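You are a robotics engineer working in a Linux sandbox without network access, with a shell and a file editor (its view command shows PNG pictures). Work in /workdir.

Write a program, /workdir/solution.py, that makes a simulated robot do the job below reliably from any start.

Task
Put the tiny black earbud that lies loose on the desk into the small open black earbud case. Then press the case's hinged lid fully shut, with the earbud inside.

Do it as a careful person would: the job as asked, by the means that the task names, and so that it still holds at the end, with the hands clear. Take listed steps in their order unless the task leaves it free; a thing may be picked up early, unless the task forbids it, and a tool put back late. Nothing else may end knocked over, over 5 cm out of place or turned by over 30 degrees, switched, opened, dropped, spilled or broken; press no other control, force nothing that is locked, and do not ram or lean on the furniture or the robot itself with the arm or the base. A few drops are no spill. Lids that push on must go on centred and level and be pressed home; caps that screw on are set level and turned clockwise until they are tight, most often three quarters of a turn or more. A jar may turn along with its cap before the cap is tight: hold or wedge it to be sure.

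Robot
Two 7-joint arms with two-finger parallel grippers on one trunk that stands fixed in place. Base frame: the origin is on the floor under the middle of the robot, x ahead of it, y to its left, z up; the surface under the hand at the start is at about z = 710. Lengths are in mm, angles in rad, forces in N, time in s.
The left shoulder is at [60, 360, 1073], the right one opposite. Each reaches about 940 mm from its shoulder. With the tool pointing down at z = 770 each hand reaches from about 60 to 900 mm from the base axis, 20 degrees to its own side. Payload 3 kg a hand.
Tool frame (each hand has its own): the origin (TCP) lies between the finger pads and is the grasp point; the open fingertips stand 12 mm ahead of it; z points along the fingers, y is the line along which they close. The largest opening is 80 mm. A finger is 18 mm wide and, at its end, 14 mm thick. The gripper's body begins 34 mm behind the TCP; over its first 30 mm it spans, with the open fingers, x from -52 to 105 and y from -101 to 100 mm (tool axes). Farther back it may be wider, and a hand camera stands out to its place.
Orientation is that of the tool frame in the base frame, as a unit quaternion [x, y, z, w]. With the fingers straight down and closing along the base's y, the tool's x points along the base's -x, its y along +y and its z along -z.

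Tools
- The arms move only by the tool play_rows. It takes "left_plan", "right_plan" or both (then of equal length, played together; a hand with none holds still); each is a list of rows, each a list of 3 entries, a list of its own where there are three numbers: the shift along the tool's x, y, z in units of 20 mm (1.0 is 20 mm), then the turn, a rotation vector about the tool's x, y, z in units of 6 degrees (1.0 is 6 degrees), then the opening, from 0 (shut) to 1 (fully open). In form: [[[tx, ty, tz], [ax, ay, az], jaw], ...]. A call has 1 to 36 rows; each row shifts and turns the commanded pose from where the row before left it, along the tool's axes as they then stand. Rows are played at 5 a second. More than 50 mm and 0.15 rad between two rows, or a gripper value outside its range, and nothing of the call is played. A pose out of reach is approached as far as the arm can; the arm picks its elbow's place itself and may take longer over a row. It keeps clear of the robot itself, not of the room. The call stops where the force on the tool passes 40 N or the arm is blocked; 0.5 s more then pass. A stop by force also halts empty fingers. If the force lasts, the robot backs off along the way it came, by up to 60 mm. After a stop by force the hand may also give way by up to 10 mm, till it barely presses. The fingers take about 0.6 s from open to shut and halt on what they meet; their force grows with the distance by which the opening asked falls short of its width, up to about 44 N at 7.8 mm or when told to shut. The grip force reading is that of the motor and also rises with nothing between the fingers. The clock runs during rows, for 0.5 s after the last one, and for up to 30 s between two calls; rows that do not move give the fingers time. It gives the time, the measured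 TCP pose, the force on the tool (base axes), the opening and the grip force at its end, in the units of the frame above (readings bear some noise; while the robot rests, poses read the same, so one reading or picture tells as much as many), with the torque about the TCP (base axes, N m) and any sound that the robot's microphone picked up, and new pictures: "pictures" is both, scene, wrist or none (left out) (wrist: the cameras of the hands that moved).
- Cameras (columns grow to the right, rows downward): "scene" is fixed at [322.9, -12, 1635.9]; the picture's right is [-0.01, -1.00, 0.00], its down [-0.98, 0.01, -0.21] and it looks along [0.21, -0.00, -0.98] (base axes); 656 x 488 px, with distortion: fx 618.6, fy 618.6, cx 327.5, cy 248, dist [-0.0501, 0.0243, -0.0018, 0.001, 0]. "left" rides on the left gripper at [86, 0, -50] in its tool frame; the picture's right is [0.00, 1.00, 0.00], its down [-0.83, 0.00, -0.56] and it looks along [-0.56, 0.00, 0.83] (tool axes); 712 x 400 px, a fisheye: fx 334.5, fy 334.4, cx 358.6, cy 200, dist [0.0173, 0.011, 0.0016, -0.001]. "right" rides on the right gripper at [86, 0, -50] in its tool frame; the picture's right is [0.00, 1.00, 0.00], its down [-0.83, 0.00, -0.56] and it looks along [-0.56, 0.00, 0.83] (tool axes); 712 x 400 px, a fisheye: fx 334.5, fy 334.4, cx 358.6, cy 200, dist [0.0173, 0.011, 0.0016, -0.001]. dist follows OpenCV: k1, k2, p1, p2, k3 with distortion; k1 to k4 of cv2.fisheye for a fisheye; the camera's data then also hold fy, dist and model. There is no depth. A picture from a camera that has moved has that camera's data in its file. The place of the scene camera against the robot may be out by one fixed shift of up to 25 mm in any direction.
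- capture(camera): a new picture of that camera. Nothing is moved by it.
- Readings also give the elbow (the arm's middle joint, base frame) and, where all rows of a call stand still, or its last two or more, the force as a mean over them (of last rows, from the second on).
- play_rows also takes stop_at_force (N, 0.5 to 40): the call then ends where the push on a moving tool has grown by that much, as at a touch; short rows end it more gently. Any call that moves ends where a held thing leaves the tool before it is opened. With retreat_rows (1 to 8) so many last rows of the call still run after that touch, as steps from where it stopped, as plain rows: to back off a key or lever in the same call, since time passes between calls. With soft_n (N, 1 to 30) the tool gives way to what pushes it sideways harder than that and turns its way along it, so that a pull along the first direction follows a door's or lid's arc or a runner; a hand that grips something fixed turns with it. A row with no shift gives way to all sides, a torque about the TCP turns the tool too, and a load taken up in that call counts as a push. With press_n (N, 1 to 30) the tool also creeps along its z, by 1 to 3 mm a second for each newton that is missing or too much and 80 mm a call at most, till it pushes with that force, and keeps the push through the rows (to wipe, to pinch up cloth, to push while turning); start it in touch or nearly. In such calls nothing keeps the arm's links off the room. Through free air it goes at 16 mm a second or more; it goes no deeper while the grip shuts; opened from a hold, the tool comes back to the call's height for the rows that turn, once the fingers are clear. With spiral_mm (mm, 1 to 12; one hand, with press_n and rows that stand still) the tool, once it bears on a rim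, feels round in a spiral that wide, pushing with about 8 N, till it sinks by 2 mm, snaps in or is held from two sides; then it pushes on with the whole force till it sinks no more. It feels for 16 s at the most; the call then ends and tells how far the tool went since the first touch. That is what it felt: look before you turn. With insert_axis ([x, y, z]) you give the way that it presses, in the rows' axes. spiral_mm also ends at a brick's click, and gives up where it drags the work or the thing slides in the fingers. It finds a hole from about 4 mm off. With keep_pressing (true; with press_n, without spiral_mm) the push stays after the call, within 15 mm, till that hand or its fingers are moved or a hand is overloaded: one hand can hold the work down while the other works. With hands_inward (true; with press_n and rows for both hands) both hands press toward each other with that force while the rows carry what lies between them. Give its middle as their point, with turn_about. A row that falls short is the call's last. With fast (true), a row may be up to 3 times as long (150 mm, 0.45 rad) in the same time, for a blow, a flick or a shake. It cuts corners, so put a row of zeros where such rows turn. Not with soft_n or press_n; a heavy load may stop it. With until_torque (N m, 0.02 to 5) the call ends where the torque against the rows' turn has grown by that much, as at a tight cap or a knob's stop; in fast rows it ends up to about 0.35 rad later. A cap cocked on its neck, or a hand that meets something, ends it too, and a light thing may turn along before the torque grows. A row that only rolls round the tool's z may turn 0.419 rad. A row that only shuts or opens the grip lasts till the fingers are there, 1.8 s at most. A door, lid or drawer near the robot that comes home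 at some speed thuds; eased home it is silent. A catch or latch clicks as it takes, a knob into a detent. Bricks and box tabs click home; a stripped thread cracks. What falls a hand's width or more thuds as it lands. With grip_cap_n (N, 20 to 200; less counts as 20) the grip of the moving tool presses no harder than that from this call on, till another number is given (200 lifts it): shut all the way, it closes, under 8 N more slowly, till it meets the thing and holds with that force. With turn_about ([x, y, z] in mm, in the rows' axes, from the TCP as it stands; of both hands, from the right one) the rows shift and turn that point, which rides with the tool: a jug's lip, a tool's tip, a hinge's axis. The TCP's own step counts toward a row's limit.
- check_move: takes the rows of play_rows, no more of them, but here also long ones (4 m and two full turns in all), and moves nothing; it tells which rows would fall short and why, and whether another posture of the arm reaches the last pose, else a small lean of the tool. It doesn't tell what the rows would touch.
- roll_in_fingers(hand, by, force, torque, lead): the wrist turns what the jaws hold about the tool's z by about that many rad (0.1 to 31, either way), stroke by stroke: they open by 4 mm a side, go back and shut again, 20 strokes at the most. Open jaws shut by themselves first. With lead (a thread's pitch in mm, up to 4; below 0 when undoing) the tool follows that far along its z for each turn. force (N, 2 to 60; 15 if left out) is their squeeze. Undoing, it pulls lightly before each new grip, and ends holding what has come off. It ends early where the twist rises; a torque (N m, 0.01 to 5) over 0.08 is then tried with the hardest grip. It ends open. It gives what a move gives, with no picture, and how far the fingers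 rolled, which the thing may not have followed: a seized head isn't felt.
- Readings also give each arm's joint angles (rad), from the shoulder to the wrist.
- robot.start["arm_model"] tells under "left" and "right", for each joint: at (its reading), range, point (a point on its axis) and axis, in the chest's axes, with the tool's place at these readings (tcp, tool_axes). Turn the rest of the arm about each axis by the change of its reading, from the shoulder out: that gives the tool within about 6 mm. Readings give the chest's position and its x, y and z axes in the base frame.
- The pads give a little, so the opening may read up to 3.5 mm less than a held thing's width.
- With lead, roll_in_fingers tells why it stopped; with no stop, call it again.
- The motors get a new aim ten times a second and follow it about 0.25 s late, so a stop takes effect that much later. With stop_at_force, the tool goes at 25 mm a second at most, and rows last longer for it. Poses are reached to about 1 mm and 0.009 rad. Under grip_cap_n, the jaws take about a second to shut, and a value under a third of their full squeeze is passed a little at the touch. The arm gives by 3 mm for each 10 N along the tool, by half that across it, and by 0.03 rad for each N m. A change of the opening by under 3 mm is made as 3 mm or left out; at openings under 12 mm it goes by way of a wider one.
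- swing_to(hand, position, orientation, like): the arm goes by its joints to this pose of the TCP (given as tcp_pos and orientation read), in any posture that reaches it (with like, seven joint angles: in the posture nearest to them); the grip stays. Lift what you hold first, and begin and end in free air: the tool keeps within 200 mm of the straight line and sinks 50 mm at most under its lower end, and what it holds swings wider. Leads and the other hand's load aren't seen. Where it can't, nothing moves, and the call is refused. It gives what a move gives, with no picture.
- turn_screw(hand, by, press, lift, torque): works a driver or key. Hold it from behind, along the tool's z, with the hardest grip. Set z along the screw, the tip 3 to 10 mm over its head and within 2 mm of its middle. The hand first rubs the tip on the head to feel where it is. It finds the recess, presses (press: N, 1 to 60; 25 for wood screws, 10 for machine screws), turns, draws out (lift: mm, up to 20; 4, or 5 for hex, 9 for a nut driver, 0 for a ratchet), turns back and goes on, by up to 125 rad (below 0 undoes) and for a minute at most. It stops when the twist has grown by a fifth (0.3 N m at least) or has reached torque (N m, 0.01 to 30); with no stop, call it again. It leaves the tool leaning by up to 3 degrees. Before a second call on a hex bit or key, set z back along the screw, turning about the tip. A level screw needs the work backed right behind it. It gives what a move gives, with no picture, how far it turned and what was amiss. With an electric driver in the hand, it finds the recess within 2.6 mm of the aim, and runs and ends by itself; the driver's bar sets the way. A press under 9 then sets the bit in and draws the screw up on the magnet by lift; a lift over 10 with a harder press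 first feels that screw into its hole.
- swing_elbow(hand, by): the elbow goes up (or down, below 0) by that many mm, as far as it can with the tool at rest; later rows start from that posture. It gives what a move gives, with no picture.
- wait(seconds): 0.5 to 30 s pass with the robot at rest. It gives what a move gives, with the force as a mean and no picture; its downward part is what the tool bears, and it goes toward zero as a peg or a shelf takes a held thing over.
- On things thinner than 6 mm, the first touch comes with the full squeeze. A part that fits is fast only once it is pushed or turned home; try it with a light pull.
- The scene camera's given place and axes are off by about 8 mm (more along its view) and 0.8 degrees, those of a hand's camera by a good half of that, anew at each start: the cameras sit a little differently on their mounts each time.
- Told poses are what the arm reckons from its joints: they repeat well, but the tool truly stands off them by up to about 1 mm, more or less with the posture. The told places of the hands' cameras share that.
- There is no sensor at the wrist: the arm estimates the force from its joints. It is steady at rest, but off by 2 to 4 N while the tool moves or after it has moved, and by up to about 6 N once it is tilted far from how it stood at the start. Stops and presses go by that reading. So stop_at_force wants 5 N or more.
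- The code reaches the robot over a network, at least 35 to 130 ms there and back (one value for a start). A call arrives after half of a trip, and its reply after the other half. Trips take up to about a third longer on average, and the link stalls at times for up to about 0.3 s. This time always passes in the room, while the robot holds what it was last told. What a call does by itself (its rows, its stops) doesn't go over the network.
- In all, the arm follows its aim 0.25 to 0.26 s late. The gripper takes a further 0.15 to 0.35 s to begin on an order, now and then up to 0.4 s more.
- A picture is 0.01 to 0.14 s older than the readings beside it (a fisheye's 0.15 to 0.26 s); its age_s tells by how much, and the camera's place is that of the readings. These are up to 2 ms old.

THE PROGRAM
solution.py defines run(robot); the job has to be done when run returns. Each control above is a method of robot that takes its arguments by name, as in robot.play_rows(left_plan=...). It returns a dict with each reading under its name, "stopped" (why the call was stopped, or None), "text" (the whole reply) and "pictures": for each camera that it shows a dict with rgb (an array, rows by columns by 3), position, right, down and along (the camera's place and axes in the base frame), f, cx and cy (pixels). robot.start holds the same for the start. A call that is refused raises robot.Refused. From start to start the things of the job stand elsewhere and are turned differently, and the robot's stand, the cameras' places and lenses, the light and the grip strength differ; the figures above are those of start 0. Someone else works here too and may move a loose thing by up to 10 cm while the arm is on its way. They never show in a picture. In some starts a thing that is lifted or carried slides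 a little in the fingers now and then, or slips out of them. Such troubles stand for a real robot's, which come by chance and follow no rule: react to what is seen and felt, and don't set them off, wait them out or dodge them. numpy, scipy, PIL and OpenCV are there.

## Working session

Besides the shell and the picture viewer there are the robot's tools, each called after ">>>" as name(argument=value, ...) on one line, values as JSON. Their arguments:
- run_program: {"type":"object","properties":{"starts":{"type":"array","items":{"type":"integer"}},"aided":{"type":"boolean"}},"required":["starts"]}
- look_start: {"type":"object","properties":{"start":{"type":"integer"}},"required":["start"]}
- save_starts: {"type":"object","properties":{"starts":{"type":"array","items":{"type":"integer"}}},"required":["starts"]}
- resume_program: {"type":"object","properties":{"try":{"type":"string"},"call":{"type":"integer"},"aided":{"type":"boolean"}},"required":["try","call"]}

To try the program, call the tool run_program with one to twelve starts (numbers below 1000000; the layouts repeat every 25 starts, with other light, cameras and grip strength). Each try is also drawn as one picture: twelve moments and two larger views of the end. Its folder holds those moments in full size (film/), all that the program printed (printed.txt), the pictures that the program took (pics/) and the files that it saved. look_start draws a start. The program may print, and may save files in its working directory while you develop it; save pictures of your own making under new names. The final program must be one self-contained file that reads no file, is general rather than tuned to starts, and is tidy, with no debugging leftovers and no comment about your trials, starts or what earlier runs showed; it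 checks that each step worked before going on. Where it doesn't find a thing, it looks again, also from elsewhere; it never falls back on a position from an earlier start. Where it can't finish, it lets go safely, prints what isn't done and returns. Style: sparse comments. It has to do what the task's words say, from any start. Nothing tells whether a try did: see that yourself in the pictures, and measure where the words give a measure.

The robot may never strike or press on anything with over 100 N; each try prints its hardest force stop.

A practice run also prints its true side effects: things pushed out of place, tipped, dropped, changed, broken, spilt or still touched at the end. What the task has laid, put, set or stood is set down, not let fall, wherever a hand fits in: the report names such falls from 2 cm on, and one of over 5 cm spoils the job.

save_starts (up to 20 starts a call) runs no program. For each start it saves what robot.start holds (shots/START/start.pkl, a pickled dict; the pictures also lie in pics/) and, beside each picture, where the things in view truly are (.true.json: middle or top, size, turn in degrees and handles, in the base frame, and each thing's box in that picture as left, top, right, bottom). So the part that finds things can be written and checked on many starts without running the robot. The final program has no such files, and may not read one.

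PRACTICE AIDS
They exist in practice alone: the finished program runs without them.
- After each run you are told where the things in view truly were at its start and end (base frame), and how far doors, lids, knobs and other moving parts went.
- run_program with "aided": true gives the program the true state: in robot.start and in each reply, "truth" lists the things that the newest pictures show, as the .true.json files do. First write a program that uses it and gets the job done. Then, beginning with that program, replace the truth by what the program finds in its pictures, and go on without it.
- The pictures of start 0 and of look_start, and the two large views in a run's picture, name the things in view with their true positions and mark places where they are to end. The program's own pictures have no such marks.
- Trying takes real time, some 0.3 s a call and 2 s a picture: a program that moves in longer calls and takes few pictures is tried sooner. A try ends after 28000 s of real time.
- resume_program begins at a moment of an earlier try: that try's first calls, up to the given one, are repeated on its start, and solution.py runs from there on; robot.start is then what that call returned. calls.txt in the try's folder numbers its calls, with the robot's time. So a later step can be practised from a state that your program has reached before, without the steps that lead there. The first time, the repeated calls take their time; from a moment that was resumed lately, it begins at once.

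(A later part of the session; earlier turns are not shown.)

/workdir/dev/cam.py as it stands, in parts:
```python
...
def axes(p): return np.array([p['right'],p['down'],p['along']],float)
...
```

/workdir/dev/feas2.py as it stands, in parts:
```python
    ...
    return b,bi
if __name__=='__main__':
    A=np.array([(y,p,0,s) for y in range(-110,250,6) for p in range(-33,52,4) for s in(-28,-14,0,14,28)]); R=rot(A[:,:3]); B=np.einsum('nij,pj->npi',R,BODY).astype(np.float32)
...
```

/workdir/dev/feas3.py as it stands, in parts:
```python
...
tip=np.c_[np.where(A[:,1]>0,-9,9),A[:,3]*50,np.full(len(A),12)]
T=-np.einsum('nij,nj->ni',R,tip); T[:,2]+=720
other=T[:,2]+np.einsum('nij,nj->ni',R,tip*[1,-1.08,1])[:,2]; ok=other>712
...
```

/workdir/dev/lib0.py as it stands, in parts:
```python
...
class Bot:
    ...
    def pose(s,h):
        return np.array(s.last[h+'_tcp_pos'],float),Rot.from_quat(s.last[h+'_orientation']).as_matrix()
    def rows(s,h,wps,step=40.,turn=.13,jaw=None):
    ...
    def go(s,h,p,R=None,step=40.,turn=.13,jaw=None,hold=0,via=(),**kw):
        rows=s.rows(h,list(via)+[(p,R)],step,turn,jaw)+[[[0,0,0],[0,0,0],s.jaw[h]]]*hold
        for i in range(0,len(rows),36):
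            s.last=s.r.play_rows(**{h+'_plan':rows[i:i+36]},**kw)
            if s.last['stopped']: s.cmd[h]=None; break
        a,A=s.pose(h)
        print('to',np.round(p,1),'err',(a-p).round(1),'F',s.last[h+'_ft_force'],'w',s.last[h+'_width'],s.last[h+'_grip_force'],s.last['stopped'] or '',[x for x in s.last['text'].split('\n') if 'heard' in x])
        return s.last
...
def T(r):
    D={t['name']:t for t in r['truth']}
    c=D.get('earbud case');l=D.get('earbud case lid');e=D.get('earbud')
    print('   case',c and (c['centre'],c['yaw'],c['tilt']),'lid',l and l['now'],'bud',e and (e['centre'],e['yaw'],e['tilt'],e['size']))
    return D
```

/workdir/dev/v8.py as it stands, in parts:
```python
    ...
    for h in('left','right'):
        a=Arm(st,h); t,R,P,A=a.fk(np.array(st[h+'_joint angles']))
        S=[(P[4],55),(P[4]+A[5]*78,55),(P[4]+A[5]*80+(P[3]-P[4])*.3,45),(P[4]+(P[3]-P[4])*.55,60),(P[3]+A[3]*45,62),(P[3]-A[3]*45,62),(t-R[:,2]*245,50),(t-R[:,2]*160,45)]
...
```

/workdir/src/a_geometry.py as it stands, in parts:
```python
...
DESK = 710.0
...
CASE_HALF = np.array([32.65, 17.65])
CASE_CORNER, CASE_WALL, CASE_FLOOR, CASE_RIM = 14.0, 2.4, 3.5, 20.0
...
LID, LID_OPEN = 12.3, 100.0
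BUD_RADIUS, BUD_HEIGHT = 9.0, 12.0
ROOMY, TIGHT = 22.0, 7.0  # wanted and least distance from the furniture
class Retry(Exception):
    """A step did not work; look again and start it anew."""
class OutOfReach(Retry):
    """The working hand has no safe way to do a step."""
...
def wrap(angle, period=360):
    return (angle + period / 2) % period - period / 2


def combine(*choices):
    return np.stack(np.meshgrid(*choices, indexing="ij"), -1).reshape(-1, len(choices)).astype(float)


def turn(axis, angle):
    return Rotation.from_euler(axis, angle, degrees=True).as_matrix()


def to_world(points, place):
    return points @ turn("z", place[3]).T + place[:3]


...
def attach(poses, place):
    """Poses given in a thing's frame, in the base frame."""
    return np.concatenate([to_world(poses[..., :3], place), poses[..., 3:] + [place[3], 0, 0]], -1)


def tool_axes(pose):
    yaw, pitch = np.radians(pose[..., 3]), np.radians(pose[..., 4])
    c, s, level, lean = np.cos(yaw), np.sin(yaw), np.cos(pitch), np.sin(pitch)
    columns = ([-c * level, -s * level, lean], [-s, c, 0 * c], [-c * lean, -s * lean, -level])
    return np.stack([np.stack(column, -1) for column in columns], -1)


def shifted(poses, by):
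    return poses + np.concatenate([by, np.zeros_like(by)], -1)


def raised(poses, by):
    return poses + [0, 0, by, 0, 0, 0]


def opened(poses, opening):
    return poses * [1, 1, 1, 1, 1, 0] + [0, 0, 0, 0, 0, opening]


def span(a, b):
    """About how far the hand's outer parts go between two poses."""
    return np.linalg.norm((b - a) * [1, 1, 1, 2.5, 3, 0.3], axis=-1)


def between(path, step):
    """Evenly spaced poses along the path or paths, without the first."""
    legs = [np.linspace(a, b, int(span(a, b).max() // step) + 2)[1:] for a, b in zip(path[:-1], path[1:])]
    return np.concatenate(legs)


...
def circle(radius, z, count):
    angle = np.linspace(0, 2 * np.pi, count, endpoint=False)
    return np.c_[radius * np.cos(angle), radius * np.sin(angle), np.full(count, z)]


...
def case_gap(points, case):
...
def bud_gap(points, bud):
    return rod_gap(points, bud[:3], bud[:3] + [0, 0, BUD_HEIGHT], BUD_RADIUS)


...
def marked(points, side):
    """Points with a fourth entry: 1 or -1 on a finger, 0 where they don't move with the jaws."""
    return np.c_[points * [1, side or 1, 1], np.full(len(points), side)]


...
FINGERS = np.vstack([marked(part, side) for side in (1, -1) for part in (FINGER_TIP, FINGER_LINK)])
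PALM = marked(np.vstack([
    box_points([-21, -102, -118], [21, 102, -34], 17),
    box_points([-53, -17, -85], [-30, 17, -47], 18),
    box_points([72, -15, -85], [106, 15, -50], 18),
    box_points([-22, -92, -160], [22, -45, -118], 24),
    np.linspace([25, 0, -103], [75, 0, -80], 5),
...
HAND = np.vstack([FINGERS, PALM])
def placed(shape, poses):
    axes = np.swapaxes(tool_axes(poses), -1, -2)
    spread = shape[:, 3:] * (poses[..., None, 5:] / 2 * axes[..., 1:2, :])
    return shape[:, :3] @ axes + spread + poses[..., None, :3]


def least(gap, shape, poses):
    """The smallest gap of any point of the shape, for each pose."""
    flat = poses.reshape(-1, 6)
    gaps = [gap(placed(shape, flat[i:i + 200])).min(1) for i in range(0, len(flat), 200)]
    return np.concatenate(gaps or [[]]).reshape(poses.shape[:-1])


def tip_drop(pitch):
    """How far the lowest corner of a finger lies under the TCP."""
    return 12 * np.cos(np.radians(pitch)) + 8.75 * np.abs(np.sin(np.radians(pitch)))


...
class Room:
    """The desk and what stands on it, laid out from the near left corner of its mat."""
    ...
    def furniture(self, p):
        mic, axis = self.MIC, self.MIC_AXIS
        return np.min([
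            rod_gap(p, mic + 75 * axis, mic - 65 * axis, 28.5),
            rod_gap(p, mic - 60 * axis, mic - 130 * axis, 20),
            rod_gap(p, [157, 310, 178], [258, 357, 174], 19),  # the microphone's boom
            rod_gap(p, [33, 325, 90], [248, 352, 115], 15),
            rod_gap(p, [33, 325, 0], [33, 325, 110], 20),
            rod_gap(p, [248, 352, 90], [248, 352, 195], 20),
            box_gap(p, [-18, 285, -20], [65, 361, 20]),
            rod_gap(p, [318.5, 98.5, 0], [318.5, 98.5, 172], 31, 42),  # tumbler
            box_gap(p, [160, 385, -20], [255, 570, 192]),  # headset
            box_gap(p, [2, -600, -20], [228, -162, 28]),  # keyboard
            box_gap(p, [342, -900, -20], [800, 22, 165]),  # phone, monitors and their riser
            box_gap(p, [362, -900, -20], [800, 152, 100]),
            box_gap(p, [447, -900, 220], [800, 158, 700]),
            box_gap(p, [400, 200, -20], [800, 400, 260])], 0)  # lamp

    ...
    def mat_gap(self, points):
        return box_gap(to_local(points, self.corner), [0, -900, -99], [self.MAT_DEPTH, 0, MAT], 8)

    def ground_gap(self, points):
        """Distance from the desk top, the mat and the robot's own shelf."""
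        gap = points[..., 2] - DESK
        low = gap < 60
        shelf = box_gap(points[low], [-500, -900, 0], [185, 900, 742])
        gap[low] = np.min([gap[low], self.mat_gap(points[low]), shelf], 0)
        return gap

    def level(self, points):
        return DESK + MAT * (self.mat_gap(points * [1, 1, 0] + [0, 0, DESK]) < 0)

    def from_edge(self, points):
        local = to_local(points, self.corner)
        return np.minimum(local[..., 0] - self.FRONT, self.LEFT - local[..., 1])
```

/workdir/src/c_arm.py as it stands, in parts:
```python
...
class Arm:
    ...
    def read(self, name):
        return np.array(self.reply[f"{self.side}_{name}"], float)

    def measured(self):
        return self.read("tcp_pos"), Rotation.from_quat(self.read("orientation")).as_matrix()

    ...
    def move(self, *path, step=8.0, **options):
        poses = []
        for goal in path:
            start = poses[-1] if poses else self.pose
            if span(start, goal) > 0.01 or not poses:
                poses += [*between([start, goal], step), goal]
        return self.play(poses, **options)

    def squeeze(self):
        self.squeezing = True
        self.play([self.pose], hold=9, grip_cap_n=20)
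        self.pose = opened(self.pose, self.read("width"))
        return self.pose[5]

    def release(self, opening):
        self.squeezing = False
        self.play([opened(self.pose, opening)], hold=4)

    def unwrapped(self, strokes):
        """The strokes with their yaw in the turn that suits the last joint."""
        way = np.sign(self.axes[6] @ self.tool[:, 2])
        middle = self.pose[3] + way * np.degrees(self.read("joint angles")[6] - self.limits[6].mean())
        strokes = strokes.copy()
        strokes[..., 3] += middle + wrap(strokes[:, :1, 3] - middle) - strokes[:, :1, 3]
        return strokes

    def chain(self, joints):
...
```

View /tmp/a.png

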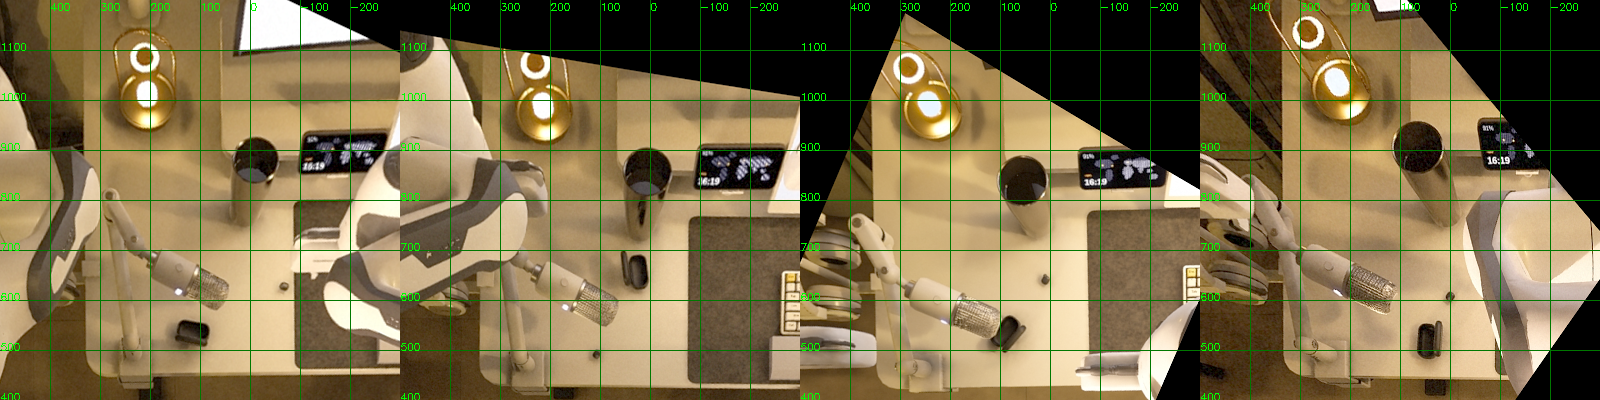

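```bash
cd /workdir/src; sed -i 's/box_gap(p, \[400, 200, -20\], \[800, 400, 260\])/box_gap(p, [455, 220, -20], [800, 370, 280])/' a_geometry.py
cat > d_plan.py <<'E'

# ---------------------------------------------------------------- strokes: short pose sequences that do one thing

def upright(axes):
    return axes[..., 2]


def pick_strokes(bud):
    """Grips from all sides. Off centre, one finger sweeps the earbud to the other."""
    grips = np.array([(46, 0), (64, 16), (64, -16), (80, 22), (80, -22), (80, 27), (80, -27)])
    hovers = np.array([(0, 32, 0), (25, 25, 4), (-25, 25, 4), (40, 12, 9), (-40, 12, 9)])
    yaw, pitch, grip, hover = combine(range(0, 360, 6), (-30, -25, -18, -10, 0, 10, 20, 28, 35, 42),
                                      range(len(grips)), range(len(hovers))).T
    (opening, aside), (back, up, penalty) = grips[grip.astype(int)].T, hovers[hover.astype(int)].T
    c, s = np.cos(np.radians(yaw)), np.sin(np.radians(yaw))
    goal = np.c_[bud[0] + aside * s, bud[1] - aside * c, bud[2] + 1.5 + tip_drop(pitch), yaw, pitch, opening]
    cost = penalty + (pitch / 12) ** 2 + (aside / 7) ** 2 + (wrap(yaw - bud[3], 90) / 16) ** 2
    return np.stack([shifted(goal, np.c_[back * c, back * s, up]), goal], 1), cost


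def clear_of_case(strokes, shape, near):
    gap = functools.partial(case_gap, case=np.array([0, 0, 0, 0, LID_OPEN]))
    poses = np.concatenate([strokes[None, :, 0], between(np.swapaxes(strokes, 0, 1), 6)])
    return (least(gap, shape, poses).min(0) > near) & (least(gap, PALM, poses).min(0) > 4)


def insert_strokes(cargo, width):
    """In the case's frame: the jaws close along its length, so that both fit in."""
    side, skew, pitch, height = combine((90, 270), (0, 7, -7), range(-24, 25, 6), (1, 5, 10)).T
    shape = np.vstack([FINGERS, cargo])
    goal = np.c_[np.zeros((len(side), 3)), side + skew, pitch, np.full(len(side), width + 6)]
    goal[:, 2] = CASE_FLOOR + height - least(upright, shape, goal)
    down = tool_axes(goal)[..., 2]
    middle = (CASE_RIM + CASE_FLOOR + height) / 2
    goal[:, :2] -= down[:, :2] * ((middle - goal[:, 2]) / down[:, 2])[:, None]
    rise = CASE_RIM + 10 - CASE_FLOOR - height
    strokes = np.stack([shifted(goal, down * (rise / down[:, 2])[:, None]), goal], 1)
    cost = (pitch / 9) ** 2 + np.abs(skew) * 0.8 + height * 1.5
    fit = clear_of_case(strokes, FINGERS, 2.4) & clear_of_case(strokes, cargo, 0.8)
    return opened(strokes[fit], width), cost[fit]


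@functools.cache
def shut_strokes():
    """In the case's frame: shut fingers sweep the lid over from behind and come down on it."""
    yaw, pitch, behind = combine(range(0, 360, 15), range(-24, 41, 8), (54, 64)).T
    zero = np.zeros(len(yaw))
    strokes = np.stack([np.c_[zero, zero + y, z + tip_drop(pitch), yaw, pitch, zero] for y, z in (
        (behind, 44), (-4, 44), (-4, CASE_RIM + LID))], 1)
    x, _, z = np.einsum("ni,nij->jn", [0, 0, 20] - strokes[:, 0, :3], tool_axes(strokes[:, 0]))
    in_view = 86 - x < 1.0 * (50 + z)
    fit = in_view & clear_of_case(strokes[:, [0, 0]], FINGERS, 4) & clear_of_case(strokes, PALM, 4)
    return strokes[fit], ((pitch / 10) ** 2 + (wrap(yaw, 90) / 25) ** 2 + behind / 10)[fit]


@functools.cache
def pinch_strokes():
    """In the case's frame: one finger goes inside a wall, the other stays outside."""
    walls = [(np.sign(90 - end) * (CASE_HALF[0] - CASE_CORNER),
              np.sign(np.sin(np.radians(end + skew)).round(3)) * (CASE_HALF[1] - CASE_CORNER), end + skew, abs(skew) / 3)
             for end in (0, 180) for skew in (0, 15, -15)]
    walls += [(x, CASE_CORNER - CASE_HALF[1], 270, 5) for x in (-14, 0, 14)]
    wall, side, pitch, opening, depth, slant = combine(range(len(walls)), (90, -90), range(-28, 36, 7),
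                                                       (24, 50, 80), (11, 7), (0, 1)).T
    x, y, heading, penalty = np.array(walls)[wall.astype(int)].T
    outward = np.c_[np.cos(np.radians(heading)), np.sin(np.radians(heading))]
    reach = CASE_CORNER - CASE_WALL / 2 + opening / 2 - 6.5
    goal = np.c_[np.c_[x, y] + outward * reach[:, None], CASE_RIM - depth + tip_drop(pitch), heading + side, pitch, opening]
    down = tool_axes(goal)[..., 2] * np.c_[slant, slant, np.ones(len(slant))]
    strokes = np.stack([shifted(goal, down * ((depth + 8) / down[:, 2])[:, None]), goal], 1)
    cost = penalty + (pitch / 12) ** 2 + opening / 16 - depth + 11
    fit = clear_of_case(strokes, FINGERS, 2.2)
    return strokes[fit], cost[fit], (outward * (opening / 2 - 6.5)[:, None])[fit]


def view_strokes(target, heading, distance, slant):
    """Poses from which the hand's camera has the target in the middle of its picture."""
    swing, tilt, scale = combine(range(-60, 61, 15), range(-15, 16, 5), (0.85, 1, 1.15)).T
    poses = np.c_[np.zeros((len(swing), 3)), heading + swing, np.maximum(34 - slant + tilt, -25), np.zeros(len(swing))]
    sight = [86, 0, -50] + np.outer(scale * distance, [-0.56, 0, 0.83])
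    poses[:, :3] = target - np.einsum("nij,nj->ni", tool_axes(poses), sight)
    return poses[:, None], np.abs(swing) + np.abs(tilt) + 100 * np.abs(scale - 1)


# ---------------------------------------------------------------- planning

class Planner:
    """Chooses strokes and routes for one arm among the furniture, the case and the earbud."""

    MARGINS = np.array([ROOMY, 12.0])
    VIAS = np.vstack([circle(radius, z, count) for radius, count in ((0, 1), (45, 8), (90, 12), (140, 12), (210, 12))
                      for z in (0, 45, 130, 240)])

    def __init__(self, arm, room, case, bud, cargo=None):
        self.arm, self.room, self.case, self.bud = arm, room, case, bud
        self.laden = cargo is not None
        self.shape = np.vstack([HAND, cargo]) if self.laden else HAND

    def things_gap(self, points):
        gap = np.full(points.shape[:-1], 99.0) if self.case is None else case_gap(points, self.case)
        return gap if self.bud is None else np.minimum(gap, bud_gap(points, self.bud))

    def gaps(self, poses):
        points = placed(self.shape, poses)
        low = points[..., 2] < DESK + 90
        others = np.full(low.shape, 99.0)
        others[low] = np.minimum(self.room.ground_gap(points[low]), self.things_gap(points[low]))
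        return np.stack([self.room.gap(points).min(-1), others.min(-1)], -1)

    def rank(self, strokes, cost, fits=None, tight=TIGHT, count=8):
        """The best few strokes that are safe and within reach, as (number, stroke)."""
        strokes = self.arm.unwrapped(strokes)
        cost = cost + 0.01 * span(self.arm.pose, strokes[:, 0]) + 1.5 * (span(self.arm.pose, strokes[:, 0]) > 15)
        best = []
        for batch in np.array_split(np.argsort(cost), len(cost) // 300 + 1):
            if not len(batch) or len(best) >= count and best[-1][0] < cost[batch[0]]:
                break
            batch = batch[least(self.room.gap, self.shape, strokes[batch, -1]) > tight]
            if len(batch) and fits:
                batch = batch[fits(strokes[batch])]
            if not len(batch):
                continue
            path = np.swapaxes(strokes[batch], 0, 1)
            poses = np.concatenate([path[:1], between(path[[0, *range(len(path))]], 14)[1:]])
            room = least(self.room.gap, self.shape, poses).min(0)
            safe = (room > tight) & (least(self.room.ground_gap, PALM, path).min(0) > 6)
            if safe.any():
                batch, room, slack = batch[safe], room[safe], self.arm.slack(self.room, path[:, safe])
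                total = cost[batch] + 2.5 * np.maximum(ROOMY - room, 0) + 30 * np.maximum(0.25 - slack, 0)
                best = sorted(best + list(zip(total[slack > 0], batch[slack > 0])))[:count]
        return [(number, strokes[number]) for _, number in best]

    def route(self, goal):
        """A free path to the goal by at most two corners, low when laden and high otherwise."""
        ends = np.array([self.arm.pose, goal])
        tightest = self.gaps(ends) - 1.5

        @functools.cache
        def free(a, b):
            poses = between(np.array([a, b]), 12)
            for part in (poses[len(poses) // 2:][:1], poses[1::4], poses):
                need = (tightest + 0.1 * np.minimum(span(part[:, None], ends), 200)[..., None]).min(1)
                if len(part) and (self.gaps(part) < np.minimum(need, self.MARGINS)).any():
                    return False
            return True

        def price(a, b):
            z = (a[..., 2] + b[..., 2]) / 2 - DESK
            return span(a, b) * (1 + (np.maximum(z - 50, 0) if self.laden else np.maximum(100 - z, 0)) / 40)

        first, last = (shifted(end, self.VIAS) for end in ends)
        cost = price(ends[0], first)[:, None] + price(first[:, None], last) + price(last, ends[1])
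        cost += 40 * (np.arange(len(first)) > 0)[:, None] + 40 * (np.arange(len(last)) > 0)
        for vias, table in ((first, cost), (last, cost.T)):
            table[1:][(self.gaps(vias[1:]) < np.minimum(tightest.min(0) + 4, self.MARGINS)).any(1)] = np.inf
        tries = 0
        for i, j in zip(*np.unravel_index(np.argsort(cost, axis=None), cost.shape)):
            if np.isinf(cost[i, j]) or tries > 3000:
                break
            path = [tuple(pose) for pose in (ends[0], first[i], last[j], goal)]
            if free(*path[:2]) and free(*path[2:]):
                tries += 1
                if free(*path[1:3]):
                    tries += 100
                    if self.arm.slack(self.room, np.array(path[1:])[:, None])[0] > 0:
                        return np.array(path[1:])
        return None

    def choose(self, what, strokes, cost, fits=None):
        for number, stroke in self.rank(strokes, cost, fits):
            route = self.route(stroke[0])
            if route is not None:
                return route, stroke, number
        raise OutOfReach(f"no safe way to {what}")

    def pick(self):
        def fits(strokes):
            goal = strokes[:, -1]
            poses = np.array([strokes[:, 0], strokes.mean(1), goal, opened(goal, 40), opened(goal, 14)])
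            poses[3, :, 5] = np.minimum(goal[:, 5], 40)
            gap = functools.partial(case_gap, case=self.case)
            return ((least(self.room.ground_gap, FINGERS, poses).min(0) > 1.2)
                    & (least(gap, HAND, poses).min(0) > 4)
                    & (self.room.level(goal[:, :3]) == self.bud[2]) & (self.room.from_edge(goal[:, :3]) > 8))

        return self.choose("grip the earbud", *pick_strokes(self.bud), fits)

    def insert(self, cargo, width):
        strokes, cost = insert_strokes(cargo, width)
        return self.choose("put the earbud in", attach(strokes, self.case), cost)

    def shut(self):
        strokes, cost = shut_strokes()
        return self.choose("shut the lid", attach(strokes, self.case), cost)

    def pinch(self):
        def fits(strokes):
            poses = np.swapaxes(strokes, 0, 1)
            clear = least(self.room.ground_gap, FINGERS, poses).min(0) > 3
            if self.bud is not None:
                clear &= least(functools.partial(bud_gap, bud=self.bud), HAND, poses).min(0) > 3
            return clear & (self.room.from_edge(strokes[:, -1, :3]) > -8)

        strokes, cost, _ = pinch_strokes()
        return self.choose("take hold of the case", attach(strokes, self.case), cost, fits)

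    def workable(self, case, tight):
        """Whether what is left to do can be done with the case standing there."""
        jobs = [shut_strokes()] if self.bud is None else [usual_insert_strokes(), shut_strokes()]
        return all(self.rank(attach(strokes, case), cost, tight=tight, count=1) for strokes, cost in jobs)

    def haul(self, exit_step):
        """With the case pinched: the nearest place where it can be worked on, and the hand's pose for it."""
        pose = self.arm.pose
        dx, dy, spin = combine(range(-240, 241, 15), range(-240, 241, 15), range(-90, 91, 15)).T
        cases = self.case + np.c_[dx, dy, 0 * dx, spin, 0 * dx]
        cost = np.hypot(dx, dy) + 0.6 * np.abs(spin)
        sky = self.room.gap(cases[:, None, :3] + np.outer([70, 110, 150, 190], [0, 0, 1])).min(1)
        good = (sky > 50) & (self.room.from_edge(cases[:, :3]) > 42) & (np.abs(self.room.mat_gap(cases[:, :3] - [0, 0, 50])) > 42)
        good &= self.room.level(cases[:, :3]) == self.case[2]
        if self.bud is not None:
            good &= np.linalg.norm(cases[:, :2] - self.bud[:2], axis=1) > 75
        outline = np.vstack([circle(19, 2, 12) + [x, 0, 0] for x in (-15, 15)])
        cargo = marked((to_world(outline, self.case) - pose[:3]) @ tool_axes(pose), 0)
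        tightest = least(self.room.gap, HAND, raised(pose, 3)[None])[0] - 2
        for i in np.flatnonzero(good)[np.argsort(cost[good])][:1500]:
            spun = turn("z", spin[i])
            goal = np.r_[cases[i, :3] + spun @ (pose[:3] - self.case[:3]), pose[3] + spin[i], pose[4:]]
            path = raised(between(np.array([pose, goal]), 12), 3)
            way_out = shifted(goal, spun @ exit_step)
            if (least(self.room.gap, HAND, np.array([goal, way_out])).min() < 14
                    or least(self.room.gap, HAND, path).min() < min(tightest, 14)
                    or least(self.room.ground_gap, cargo, path).min() < 2.5
                    or least(self.room.ground_gap, HAND, path).min() < 5):
                continue
            if self.bud is not None and least(functools.partial(bud_gap, bud=self.bud), np.vstack([HAND, cargo]), path).min() < 6:
                continue
            if self.arm.slack(self.room, np.array([goal, way_out])[:, None])[0] > 0 and self.workable(cases[i], 17):
                return cases[i], goal, way_out
        raise OutOfReach("no better place for the case")


def held_bud(pose, level):
    """The earbud's points in the tool frame, when it is gripped lying on that level."""
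    points = np.vstack([circle(BUD_RADIUS - 1.5, 0, 10), circle(BUD_RADIUS, 3, 10), circle(BUD_RADIUS, BUD_HEIGHT - 3, 10)])
    return marked((points + [0, 0, level - pose[2]]) @ tool_axes(pose), 0)


@functools.cache
def usual_insert_strokes():
    return insert_strokes(held_bud(np.array([0, 0, 13.5, 0, 0, 0]), 0), 17.5)

E
cat > e_job.py <<'E'

# ---------------------------------------------------------------- the job

class Job:
    def __init__(self, robot):
        self.robot = robot
        self.arm, self.idle = Arm(robot, "right"), Arm(robot, "left")
        self.room = self.case = self.bud = self.cargo = None
        self.stowed = False
        self.way_back = []

    def planner(self):
        return Planner(self.arm, self.room, self.case, self.bud, self.cargo)

    def rest_pose(self, arm):
        return np.array([390, 440, 1080, 0, 0, 80.0] if arm.side == "left" else [390, -300, 1080, 0, 0, 80.0])

    def travel(self, route):
        self.way_back = []
        self.arm.move(*route, step=22, stop_at_force=None if False else 40) if False else self.arm.move(*route, step=22)

    def visit(self, target, heading, distance, slant, opening=80):
        strokes, cost = view_strokes(target, heading, distance, slant)
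        planner = self.planner()
        route, _, _ = planner.choose("look", opened(strokes, opening), cost,
                                     lambda s: (planner.gaps(s[:, 0]) > [30, 70]).all(1))
        self.travel(route)
        return self.look()

    def approach(self, kind, plan):
        """Hover at the start of a stroke that was planned from a look taken right there."""
        for attempt in range(5):
            route, stroke, number = plan(self.planner())
            arrived = attempt and span(self.arm.pose, stroke[0]) < 15
            self.travel(route)
            if arrived:
                self.way_back = [stroke[0]]
                return stroke, number
            self.check(kind)
        raise Retry(f"the {kind} does not stay put")

    def make_room(self):
        """Draw the case into the open if the hand can't work on it where it stands."""
        if self.planner().workable(self.case, 12):
            return
        (hover, goal), number = self.approach("case", Planner.pinch)
        self.arm.move(goal, stop_at_force=10)
        width = self.arm.squeeze()
        if not 0.8 < width < 7:
            raise Retry("the case's wall is not between the fingers")
        self.case[:3] += turn("z", self.case[3]) @ [*pinch_strokes()[2][number], 0]
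        self.check("case")
        case, goal, way_out = self.planner().haul(hover[:3] - goal[:3])
        self.way_back = []
        self.arm.move(raised(self.arm.pose, 3), raised(goal, 3), goal)
        self.case = case
        self.arm.release(14)
        self.arm.move(opened(way_out, 14))
        self.check("case")

    def pick(self):
        (hover, goal), _ = self.approach("bud", Planner.pick)
        self.arm.move(goal, stop_at_force=10)
        width = self.arm.squeeze()
        if not 9 < width < 22:
            raise Retry("the earbud is not between the fingers")
        self.cargo, self.bud = held_bud(goal, self.bud[2]), None
        self.arm.move(opened(hover, width))

    def insert(self):
        width = self.arm.pose[5]
        (hover, goal), _ = self.approach("case", lambda planner: planner.insert(self.cargo, width))
        self.arm.move(goal, stop_at_force=8)
        if self.arm.read("width") < 8:
            raise Retry("the earbud slipped out")
        width = self.arm.read("width")
        self.arm.release(width + 6)
        self.cargo, self.stowed = None, True
        self.arm.move(opened(hover, width + 6))
        self.check("case")

    def shut(self):
        (behind, over, down), _ = self.approach("case", Planner.shut)
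        self.arm.move(over, step=6)
        self.way_back.insert(0, over)
        heard = self.arm.move(down, raised(down, -2.5), step=3, hold=2)
        print(heard, self.arm.read("ft_force"), self.arm.read("tcp_pos") - down[:3])
        self.arm.move(over, behind)
        self.case[4] = 0
        self.check("case")

    def run(self):
        self.prepare()
        self.make_room()
        self.pick()
        self.insert()
        self.shut()
        self.travel(self.planner().route(self.arm.unwrapped(self.rest_pose(self.arm)[None, None])[0, 0]))

E
cat > /workdir/dev/aided.py <<'E'

# ---- dev: truth-based perception and recording
import pickle, time
LOG = []
def truth_of(reply):
    return {t['name']: t for t in reply.get('truth') or []}
class Aided(Job):
    def shoot(self, cam, tag):
        if cam != 'scene':
            arm = self.arm if cam == self.arm.side else self.idle
            arm.reply = self.robot.wait(seconds=0.5)
        r = self.robot.capture(camera=cam)
        self.T = truth_of(r); self.known.update(self.T)
        LOG.append(dict(tag=tag, cam=cam, pic=r['pictures'][cam], read={k: v for k, v in (self.arm if cam in ('scene', self.arm.side) else self.idle).reply.items() if k not in ('pictures', 'arm_model', 'truth')}, truth=r.get('truth'),
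                        known={k: self.known.get(k) for k in ('earbud', 'earbud case', 'earbud case lid')}, corner=getattr(self, 'corner', None), laden=self.cargo is not None))
        c, l, e = (self.known.get(k) for k in ('earbud case', 'earbud case lid', 'earbud'))
        if tag in ('case', 'bud'): print(' ', tag, self.arm.pose.round(0), 'case', c['centre'], c['yaw'], c['tilt'], l['now'], 'bud', e['centre'], e['yaw'], e['tilt'])
    def look(self):
        self.shoot(self.arm.side, 'view')
    def update(self):
        c, l, e = (self.known.get(k) for k in ('earbud case', 'earbud case lid', 'earbud'))
        self.case = np.array([*c['centre'][:2], self.room.level(np.array(c['centre'])), c['yaw'], l['now']], float)
        if self.cargo is None and not self.stowed:
            self.bud = np.array([*e['centre'][:2], self.room.level(np.array(e['centre'])), e['yaw']], float)
    def check(self, kind):
        self.shoot(self.arm.side, kind); self.update()
    def prepare(self):
        self.known = truth_of(self.robot.start)
        for arm in (self.idle, self.arm):
            arm.move(self.rest_pose(arm), step=35)
        self.shoot('scene', 'scene')
        off = next(np.array(self.known[n]['centre'][:2]) - r for n, r in [('microphone', (564, 124)), ('microphone arm', (585, 246)), ('headset', (650, 385))] if n in self.known)
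        self.corner = np.r_[np.round(off / 50) * 50 + [442.5, -92.5], DESK, 0]
        self.shoot('right', 'rest')
        self.room = Room(self.corner)
        for target, heading, distance, slant, opening in (([120, 110, 0], 0, 400, 14, 44), ([130, 130, 0], 90, 320, 34, 10)):
            self.visit(to_world(np.array(target, float), self.corner), heading, distance, slant, opening)
        self.update()
def run(robot):
    t = time.process_time()
    try:
        Aided(robot).run()
    finally:
        print('cpu', round(time.process_time() - t, 1))
        pickle.dump(LOG, open('log.pkl', 'wb'))
E
cat > /workdir/dev/fake.py <<'E'
"""Kinematic stand-in for the robot, to test planning offline."""
import sys, pickle, json, time, numpy as np
from scipy.spatial.transform import Rotation as Rot
def load(parts):
    ns = {'__name__': 'sol'}
    exec(compile(''.join(open('/workdir/' + p).read() for p in parts), 'sol', 'exec'), ns)
    return ns
def layout(s):
    T = {}
    for c in ['left', 'right', 'scene']:
        for t in json.load(open(f'/workdir/shots/{s}/pics/000_{c}.true.json'))['things']: T[t['name']] = t
    return pickle.load(open(f'/workdir/shots/{s}/start.pkl', 'rb')), T
class Fake:
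    class Refused(Exception): pass
    def __init__(s, S, start, T):
        s.start = dict(start, truth=list(T.values())); s.T = T; s.S = S; s.state = dict(start); s.arms = {h: S['Arm'](s, h) for h in ('left', 'right')}
        s.pose = {h: s.arms[h].measured() for h in s.arms}; s.held = None; s.rows = 0; s.trace = []; s.margin = 9
    def reply(s): return dict(s.state, text='', stopped=None, truth=list(s.T.values()), pictures={c: None for c in ('left', 'right', 'scene')})
    def wait(s, seconds): return s.reply()
    def capture(s, camera): return s.reply()
    def play_rows(s, left_plan=None, right_plan=None, **kw):
        h = 'left' if left_plan else 'right'; a = s.arms[h]; p, R = s.pose[h]; q = np.array([s.state[h + '_joint angles']], float)
        for t, w, jaw in left_plan or right_plan:
            assert np.linalg.norm(t) * 20 <= 50 and np.radians(np.linalg.norm(w) * 6) <= .15, (t, w)
            s.rows += 1; p0, R0 = p, R
            p = p + R @ t * 20; R = R @ Rot.from_rotvec(np.array(w) * 6, degrees=True).as_matrix()
            for _ in range(3):
                tcp, ax, P, A = a.chain(q); J = np.concatenate([np.cross(A, tcp - P) / 1000, A], -1)[:, 0].T
                q = q + np.linalg.pinv(J) @ np.r_[(p - tcp[0]) / 1000, Rot.from_matrix(R @ ax[0].T).as_rotvec()]
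            s.margin = min(s.margin, np.minimum(q - a.limits[:, 0], a.limits[:, 1] - q).min())
            c, e = s.T['earbud case'], s.T['earbud']; width = jaw * 80
            if jaw > 0: s.held = None
            elif 'grip_cap_n' in kw and s.held is None:
                t = e if p[2] < 729.5 else c; s.held = t; d = (np.array(t['centre']) - p) @ R[:, 1]
                t['centre'] = np.array(t['centre']) - R[:, 1] * (d if t is e else np.sign(d) * (s.state[h + '_width'] / 2 - 6.5))
            if s.held is not None:
                t = s.held; t['centre'] = p + R @ R0.T @ (t['centre'] - p0); t['yaw'] += np.degrees(Rot.from_matrix(R @ R0.T).as_rotvec()[2]); width = 17 if t is e else 2.3
            s.state[h + '_width'] = width
            s.trace.append((h, np.r_[p, np.degrees(np.arctan2(-R[0, 1], R[1, 1])), np.degrees(np.arctan2(R[2, 0], -R[2, 2])), width], s.held is e))
        s.pose[h] = p, R; s.state.update({h + '_tcp_pos': p, h + '_orientation': Rot.from_matrix(R).as_quat(), h + '_joint angles': q[0]})
        return s.reply()
if __name__ == '__main__':
    np.set_printoptions(suppress=True, precision=1, linewidth=160)
    S = load(['src/a_geometry.py', 'src/c_arm.py', 'src/d_plan.py', 'src/e_job.py', 'dev/aided.py'])
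    if '-q' in sys.argv: S['print'] = lambda *a: None
    for s in [int(a) for a in sys.argv[1:] if a != '-q']:
        st, T = layout(s); r = Fake(S, st, T); job = S['Aided'](r); t = time.time(); c0 = np.array(T['earbud case']['centre']); y0 = T['earbud case']['yaw']; res = 'ok'
        try: job.run()
        except S['Retry'] as e: res = str(e)
        P = np.array([p for h, p, _ in r.trace]); Z = [p[2] for _, p, l in r.trace if l]
        print(s, res, 'room %.1f' % S['least'](job.room.gap, S['HAND'], P).min(), 'joint %.2f' % r.margin, 'rows', r.rows, 'carry z %.0f' % max(Z or [0]), 'case moved', (T['earbud case']['centre'] - c0)[:2], round(T['earbud case']['yaw'] - y0), 't %.0f' % (time.time() - t), flush=True)
E
cd /workdir; python dev/fake.py 0 1 2>&1 | tail -40
```

```text
  case [588. -14. 752. 133. -14.  24.] case [559.0, -15.0, 720.0] 133.0 0 100.0 bud [641.0, -9.0, 716.0] -13.0 0
  case [585. -10. 733. 133. -14.   2.] case [563.  -11.2 720. ] 133.0 0 100.0 bud [641.0, -9.0, 716.0] -13.0 0
  case [588. -22. 752. 148. -14.  14.] case [563.  -26.2 720. ] 148.00000000000006 0 100.0 bud [641.0, -9.0, 716.0] -13.0 0
  bud [641.  -9. 756.  -6.   0.  46.] case [563.  -26.2 720. ] 148.00000000000006 0 100.0 bud [641.0, -9.0, 716.0] -13.0 0
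  bud [641.  -9. 756. -12.   0.  46.] case [563.  -26.2 720. ] 148.00000000000006 0 100.0 bud [641.0, -9.0, 716.0] -13.0 0
  case [563. -26. 754.  58.   0.  17.] case [563.  -26.2 720. ] 148.00000000000006 0 100.0 bud [563.  -26.2 746. ] 57.00000000000012 0
  case [563. -26. 754.  58.   0.  23.] case [563.  -26.2 720. ] 148.00000000000006 0 100.0 bud [563.  -26.2 729.5] 57.00000000000012 0
  case [534. -72. 767. 148.  -8.   0.] case [563.  -26.2 720. ] 148.00000000000006 0 100.0 bud [563.  -26.2 729.5] 57.00000000000012 0
 [0. 0. 0.] [ 0.  -0.  -2.5]
  case [534. -72. 767. 148.  -8.   0.] case [563.  -26.2 720. ] 148.00000000000006 0 100.0 bud [563.  -26.2 729.5] 57.00000000000012 0
0 ok room 22.1 joint 0.34 rows 283 carry z 798 case moved [  4.  -11.2] 15 t 5
1 no safe way to take hold of the case room 94.4 joint 0.36 rows 53 carry z 0 case moved [0. 0.] 0 t 1
```

```bash
cd /workdir; sed -i 's/1.5 \* (span(self.arm.pose, strokes\[:, 0\]) > 15)/2 * (span(self.arm.pose, strokes[:, 0]) > 12)/' src/d_plan.py; sed -i 's/span(self.arm.pose, stroke\[0\]) < 15/span(self.arm.pose, stroke[0]) < 20/' src/e_job.py; python dev/fake.py -q $(seq 0 24) 2>&1 | tail -40
cat > dev/t1.py <<'E'
from fake import *
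np.set_printoptions(suppress=True, precision=1, linewidth=160)
S = load(['src/a_geometry.py', 'src/c_arm.py', 'src/d_plan.py']); globals().update({k:v for k,v in S.items() if k[0]!='_'})
room=Room(np.array([442.5,-92.5,710,0]))
st,c,sh=pinch_strokes(); print(len(st),len(shut_strokes()[0]),len(usual_insert_strokes()[0]),len(HAND))
for case in [(518,112,710,79,100),(525,127,710,-171,100),(528,112,710,-113,100),(545,70,710,139,100)]:
    A=attach(st,np.array(case,float)); g=least(room.gap,HAND,A); 
    print(case)
    for i in np.argsort(-g.min(1))[:3]: print('  ',st[i,1],A[i,1],g[i])
    for i in np.argsort(-g[:,1])[:2]: print('  g',st[i,1],A[i,1],g[i])
E
cd dev; python t1.py
```

```text
0 ok room 23.7 joint 0.34 rows 278 carry z 798 case moved [  4.  -11.2] 15 t 5
1 no safe way to take hold of the case room 94.4 joint 0.36 rows 53 carry z 0 case moved [0. 0.] 0 t 1
2 no safe way to grip the earbud room 23.4 joint 0.36 rows 115 carry z 0 case moved [-44.3 -50.5] -30 t 11
3 ok room 21.2 joint 0.29 rows 280 carry z 802 case moved [  0.1 -69.5] 0 t 3
4 ok room 10.2 joint 0.28 rows 285 carry z 802 case moved [-14.6 -39.5] -15 t 3
5 no safe way to take hold of the case room 130.9 joint 0.34 rows 56 carry z 0 case moved [0. 0.] 0 t 1
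6 no better place for the case room 29.9 joint 0.36 rows 84 carry z 0 case moved [ 1.5 -5.3] 0 t 2
7 no safe way to grip the earbud room 76.6 joint 0.35 rows 54 carry z 0 case moved [0. 0.] 0 t 4
8 no safe way to take hold of the case room 94.4 joint 0.36 rows 51 carry z 0 case moved [0. 0.] 0 t 1
Traceback (most recent call last):
  File "/workdir/dev/fake.py", line 48, in <module>
    try: job.run()
         ~~~~~~~^^
  File "sol", line 691, in run
  File "sol", line 729, in prepare
StopIteration
380 137 2 795
(518, 112, 710, 79, 100)
   [-64.9   0.   27.8 270.   35.   80. ] [505.6  48.2 737.8 349.   35.   80. ] [-13.8 -18. ]
   [ 14.  -34.9  23.7 180.  -28.   50. ] [555.  119.1 733.7 259.  -28.   50. ] [-19.1 -18.8]
   [ 14.  -49.9  23.7 180.  -28.   80. ] [569.7 116.2 733.7 259.  -28.   80. ] [-19.2 -18.6]
  g [-63.4 -15.6  27.8 285.   35.   80. ] [521.3  46.8 737.8 364.   35.   80. ] [-22.7 -15.3]
  g [-63.4 -15.6  27.8 285.   35.   80. ] [521.3  46.8 737.8 364.   35.   80. ] [-21.5 -15.3]
(525, 127, 710, -171, 100)
   [ 64.9   0.   27.8 -90.   35.   80. ] [ 460.8  116.8  737.8 -261.    35.    80. ] [ 2.8 -0.2]
   [ 64.9   0.   27.8 -90.   35.   80. ] [ 460.8  116.8  737.8 -261.    35.    80. ] [-1.5 -0.2]
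   [ 49.9   0.   27.8 -90.   35.   50. ] [ 475.7  119.2  737.8 -261.    35.    50. ] [-4.7 -4.9]
  g [ 64.9   0.   27.8 -90.   35.   80. ] [ 460.8  116.8  737.8 -261.    35.    80. ] [-1.5 -0.2]
  g [ 64.9   0.   27.8 -90.   35.   80. ] [ 460.8  116.8  737.8 -261.    35.    80. ] [ 2.8 -0.2]
(528, 112, 710, -113, 100)
   [ 14.  -49.9  23.8 360.   35.   80. ] [476.6 118.6 733.8 247.   35.   80. ] [6.  4.6]
   [ 14.  -34.9  23.8 360.   35.   50. ] [490.4 112.8 733.8 247.   35.   50. ] [6.  4.6]
   [  63.4  -15.6   27.8 -105.    35.    80. ] [ 488.8   59.8  737.8 -218.    35.    80. ] [4.5 3.3]
  g [ 14.  -49.9  23.8 360.   35.   80. ] [476.6 118.6 733.8 247.   35.   80. ] [-2.5  4.6]
  g [ 14.  -49.9  23.8 360.   35.   80. ] [476.6 118.6 733.8 247.   35.   80. ] [6.  4.6]
(545, 70, 710, 139, 100)
   [-14.  -49.9  23.7 360.  -28.   80. ] [588.3  98.5 733.7 499.  -28.   80. ] [-1.3 -0.4]
   [-14.  -49.9  27.7 360.  -28.   80. ] [588.3  98.5 737.7 499.  -28.   80. ] [-3.1 -2.8]
   [-14.  -34.9  23.7 360.  -28.   50. ] [578.5  87.2 733.7 499.  -28.   50. ] [-6.8 -6. ]
  g [-14.  -49.9  23.7 360.  -28.   80. ] [588.3  98.5 733.7 499.  -28.   80. ] [-1.3 -0.4]
  g [-14.  -49.9  23.7 360.  -28.   80. ] [588.3  98.5 733.7 499.  -28.   80. ] [-9.2 -0.4]
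```

```bash
cd /workdir/dev; cat feas2.py feas3.py; cat > t2.py <<'E'
from fake import *
np.set_printoptions(suppress=True, precision=1, linewidth=160)
S = load(['src/a_geometry.py', 'src/c_arm.py', 'src/d_plan.py']); globals().update({k:v for k,v in S.items() if k[0]!='_'})
room=Room(np.array([442.5,-92.5,710,0]))
S['clear_of_case']=lambda s,*a:np.ones(len(s),bool)
st,c,sh=pinch_strokes(); gap=functools.partial(case_gap, case=np.array([0, 0, 0, 0, LID_OPEN]))
for case in [(518,112,710,79,100),(525,127,710,-171,100),(528,112,710,-113,100),(545,70,710,139,100)]:
    A=attach(st,np.array(case,float)); g=least(room.gap,HAND,A); 
    print(case)
    for i in np.argsort(-g.min(1))[:6]: print('  ',st[i,1],A[i,1],g[i],least(gap,FINGERS,st[i]),least(gap,PALM,st[i]))
E
python t2.py
```

```text
from feas import *
import os
lo=np.array([200,-350,640.]); 
if not os.path.exists('/tmp/sdf.npy'):
    G=np.zeros((360,380,220),np.float16)
    for i in range(360):
        P=np.stack(np.meshgrid([lo[0]+2*i],lo[1]+2*np.arange(380),lo[2]+2*np.arange(220),indexing='ij'),-1)[0]
        G[i]=np.min([cyl(P,c+dd*63,c-dd*65,28),cyl(P,c+dd*75,c+dd*63,22,28),cyl(P,c-dd*60,c-dd*130,20),cyl(P,[600,217,888],[700,264,884],19),cyl(P,[475,232,800],[690,259,825],15),
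      cyl(P,[475,232,710],[475,232,820],20),cyl(P,[690,259,800],[690,259,905],20),cyl(P,[761,6,710],[761,6,882],31,42),box(P,np.array([425,193,700]),np.array([507,268,730])),
      box(P,np.array([785,-900,700]),np.array([1200,-70,875])),box(P,np.array([805,-900,700]),np.array([1200,60,810])),box(P,np.array([890,-900,930]),np.array([1200,65,1400])),box(P,np.array([445,-700,700]),np.array([670,-255,738])),P[...,2]-710+5],0)
    np.save('/tmp/sdf.npy',G)
G=np.load('/tmp/sdf.npy')
def look(P):
    i=np.clip(((P-lo.astype(np.float32))*.5+.5).astype(np.int32),0,np.array(G.shape)-1); return G[i[...,0],i[...,1],i[...,2]]
def best(B,T,pos):
    idx=np.arange(len(B)); cl=look(B[:,::7]+(T+pos)[:,None].astype(np.float32)).min(1).astype(float)
    o=np.argsort(-cl); b=-99;bi=0
    for k in range(0,len(o),300):
        j=o[k:k+300]
        if cl[j[0]]<=b: break
        f=look(B[j]+(T[j]+pos)[:,None].astype(np.float32)).min(1)
        if f.max()>b: b=float(f.max());bi=j[f.argmax()]
    return b,bi
if __name__=='__main__':
    A=np.array([(y,p,0,s) for y in range(-110,250,6) for p in range(-33,52,4) for s in(-28,-14,0,14,28)]); R=rot(A[:,:3]); B=np.einsum('nij,pj->npi',R,BODY).astype(np.float32)
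    tz=710+1+12*np.cos(np.radians(A[:,1]))+9*abs(np.sin(np.radians(A[:,1])))
    T=-R[:,:,1]*A[:,3:]; T[:,2]=tz
    for x in list(range(700,670,-25))+list(range(610,480,-15)):
        print(x,' '.join('%3d(%4d,%3d,%3d)'%(b,A[i,0],A[i,1],A[i,3]) for b,i in (best(B,T,np.array([x,y,0])) for y in range(130,20,-20))))
    for p in [(522,67),(582,105),(509,120),(499,92),(560,37),(683,65)]:
        b,i=best(B,T,np.array([*p,0])); print(p,b,A[i])
from feas2 import *
A=np.array([(y,p,r,s) for y in range(-110,250,6) for p in range(-33,56,4) for r in(0,6,12) for s in(-1,1)],float); A[:,2]*=A[:,3]; 
R=rot(A[:,:3]); B=np.einsum('nij,pj->npi',R,BODY).astype(np.float32)
tip=np.c_[np.where(A[:,1]>0,-9,9),A[:,3]*50,np.full(len(A),12)]
T=-np.einsum('nij,nj->ni',R,tip); T[:,2]+=720
other=T[:,2]+np.einsum('nij,nj->ni',R,tip*[1,-1.08,1])[:,2]; ok=other>712
print('press-drag')
for x in range(580,510,-15):
    print(x,' '.join('%3d(%4d,%3d,%3d,%2d)'%(b,*A[ok][i]) for b,i in (best(B[ok],T[ok],np.array([x,y,0])) for y in range(130,40,-20))))
print('pinch: worst/mean over case yaw')
def pinch(x,y,cy):
    C=[]
    for wall,d,dev in [(0,31.5,(-15,0,15)),(180,31.5,(-15,0,15)),(-90,16.5,(0,))]:
        for dv in dev:
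          for flip in(0,180):
            for p in range(-33,48,8):
                for s in(5,18,33):
                    a=np.radians(cy+wall); a2=a+np.radians(dv)
                    C.append((cy+wall+dv+90+flip,p,0,d*np.cos(a)+s*np.cos(a2),d*np.sin(a)+s*np.sin(a2)))
    C=np.array(C); R=rot(C[:,:3]); tip=np.c_[np.where(C[:,1]>0,-9,9)*np.minimum(1,abs(C[:,1])/20),0*C[:,1],np.full(len(C),12)]
    T=-np.einsum('nij,nj->ni',R,tip); T[:,:2]+=C[:,3:]; T[:,2]=721+12*np.cos(np.radians(C[:,1]))+9*abs(np.sin(np.radians(C[:,1])))
    b,i=best(np.einsum('nij,pj->npi',R,BODY).astype(np.float32),T,np.array([x,y,0])); return b,C[i]
for x in range(700,470,-25):
    print(x,' '.join('%3d/%-3d'%(min(v),np.mean(v)) for v in ([pinch(x,y,cy)[0] for cy in range(0,360,30)] for y in range(130,0,-20))))
for c in [(518,112,79),(525,127,-171),(528,112,-113),(545,70,139),(520,61,-79),(687,107,-45),(648,43,89),(665,38,-49),(663,9,7),(485,105,155),(498,77,175)]: print(c,pinch(*c))
(518, 112, 710, 79, 100)
   [-63.4  15.6  23.7 255.  -28.   80. ] [490.6  52.8 733.7 334.  -28.   80. ] [8.8 8.5] [-3.4 -2.6] [11.8 -3.2]
   [-63.4  15.6  27.7 255.  -28.   80. ] [490.6  52.8 737.7 334.  -28.   80. ] [7.7 7.4] [-2.2 -1.6] [11.1 -3.9]
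   [-63.4  15.6  23.7 255.  -28.   80. ] [490.6  52.8 733.7 334.  -28.   80. ] [5.3 8.5] [ 4.6 -2.6] [ 9.7 -3.2]
   [-63.4  15.6  27.7 255.  -28.   80. ] [490.6  52.8 737.7 334.  -28.   80. ] [5.3 7.4] [ 4.6 -1.6] [ 9.7 -3.9]
   [-63.4  15.6  27.3  75.   21.   80. ] [490.6  52.8 737.3 154.   21.   80. ] [4.3 7.2] [6.5 1.7] [12.9 -1.9]
   [-63.4  15.6  23.3  75.   21.   80. ] [490.6  52.8 733.3 154.   21.   80. ] [4.3 8.1] [6.5 0.9] [12.9 -5.8]
(525, 127, 710, -171, 100)
   [ 63.4  15.6  27.7 -75.   28.   80. ] [ 464.9  101.6  737.7 -246.    28.    80. ] [12.8 12.8] [ 8.  -0.8] [30.1 20.6]
   [ 63.4  15.6  23.7 -75.   28.   80. ] [ 464.9  101.6  733.7 -246.    28.    80. ] [13.  12.5] [ 8.  -1.1] [30.4 18.2]
   [ 63.4  15.6  27.8 -75.   35.   80. ] [ 464.9  101.6  737.8 -246.    35.    80. ] [12.4  9.8] [ 1.5 -1.1] [30.6 24.6]
   [ 63.4  15.6  27.8 -75.   35.   80. ] [ 464.9  101.6  737.8 -246.    35.    80. ] [10.2  9.8] [ 8.  -1.1] [30.5 24.6]
   [ 63.4  15.6  23.7 -75.   28.   80. ] [ 464.9  101.6  733.7 -246.    28.    80. ] [ 9.2 12.5] [ 1.8 -1.1] [31.  18.2]
   [ 63.4  15.6  27.7 -75.   28.   80. ] [ 464.9  101.6  737.7 -246.    28.    80. ] [ 9.2 12.8] [ 1.8 -0.8] [31.  20.6]
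(528, 112, 710, -113, 100)
   [  63.4  -15.6   23.3 -105.    21.    80. ] [ 488.8   59.8  733.3 -218.    21.    80. ] [ 6.5 11.1] [8.  1.2] [28.9 12.5]
   [  63.4  -15.6   27.3 -105.    21.    80. ] [ 488.8   59.8  737.3 -218.    21.    80. ] [ 6.5 10.2] [8.  1.8] [28.9 15.5]
   [ 63.4 -15.6  23.7  75.  -28.   80. ] [488.8  59.8 733.7 -38.  -28.   80. ] [6.3 6.7] [8.  1.3] [30.1 16.8]
   [ 63.4 -15.6  27.7  75.  -28.   80. ] [488.8  59.8 737.7 -38.  -28.   80. ] [5.9 5.6] [8.  1.3] [31.6 19.3]
   [  63.4  -15.6   27.3 -105.    21.    80. ] [ 488.8   59.8  737.3 -218.    21.    80. ] [ 5.3 10.2] [8.  1.8] [30.3 15.5]
   [  63.4  -15.6   23.3 -105.    21.    80. ] [ 488.8   59.8  733.3 -218.    21.    80. ] [ 4.9 11.1] [8.  1.2] [30.3 12.5]
(545, 70, 710, 139, 100)
   [-63.4 -15.6  23.8 105.   35.   80. ] [603.1  40.2 733.8 244.   35.   80. ] [19.1 19. ] [-5.  -5.6] [13.5 -4.9]
   [-63.4 -15.6  27.8 105.   35.   80. ] [603.1  40.2 737.8 244.   35.   80. ] [16.6 16.4] [-4.5 -4.2] [11.2 -1.9]
   [ 63.4  15.6  23.8 105.   35.   80. ] [486.9  99.8 733.8 244.   35.   80. ] [15.9 16.3] [-5.8 -5.8] [12.2 -4.6]
   [-64.9   0.   23.8  90.   35.   80. ] [594.   27.4 733.8 229.   35.   80. ] [16.2 15.7] [-4.9 -6.1] [14.8 -3.1]
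   [ 63.4  15.6  27.8 105.   35.   80. ] [486.9  99.8 737.8 244.   35.   80. ] [14.8 14.8] [-5.  -4.1] [10.  -2.3]
   [-64.9   0.   27.8  90.   35.   80. ] [594.   27.4 737.8 229.   35.   80. ] [13.8 13.7] [-4.9 -4.1] [13.5 -2.3]
```

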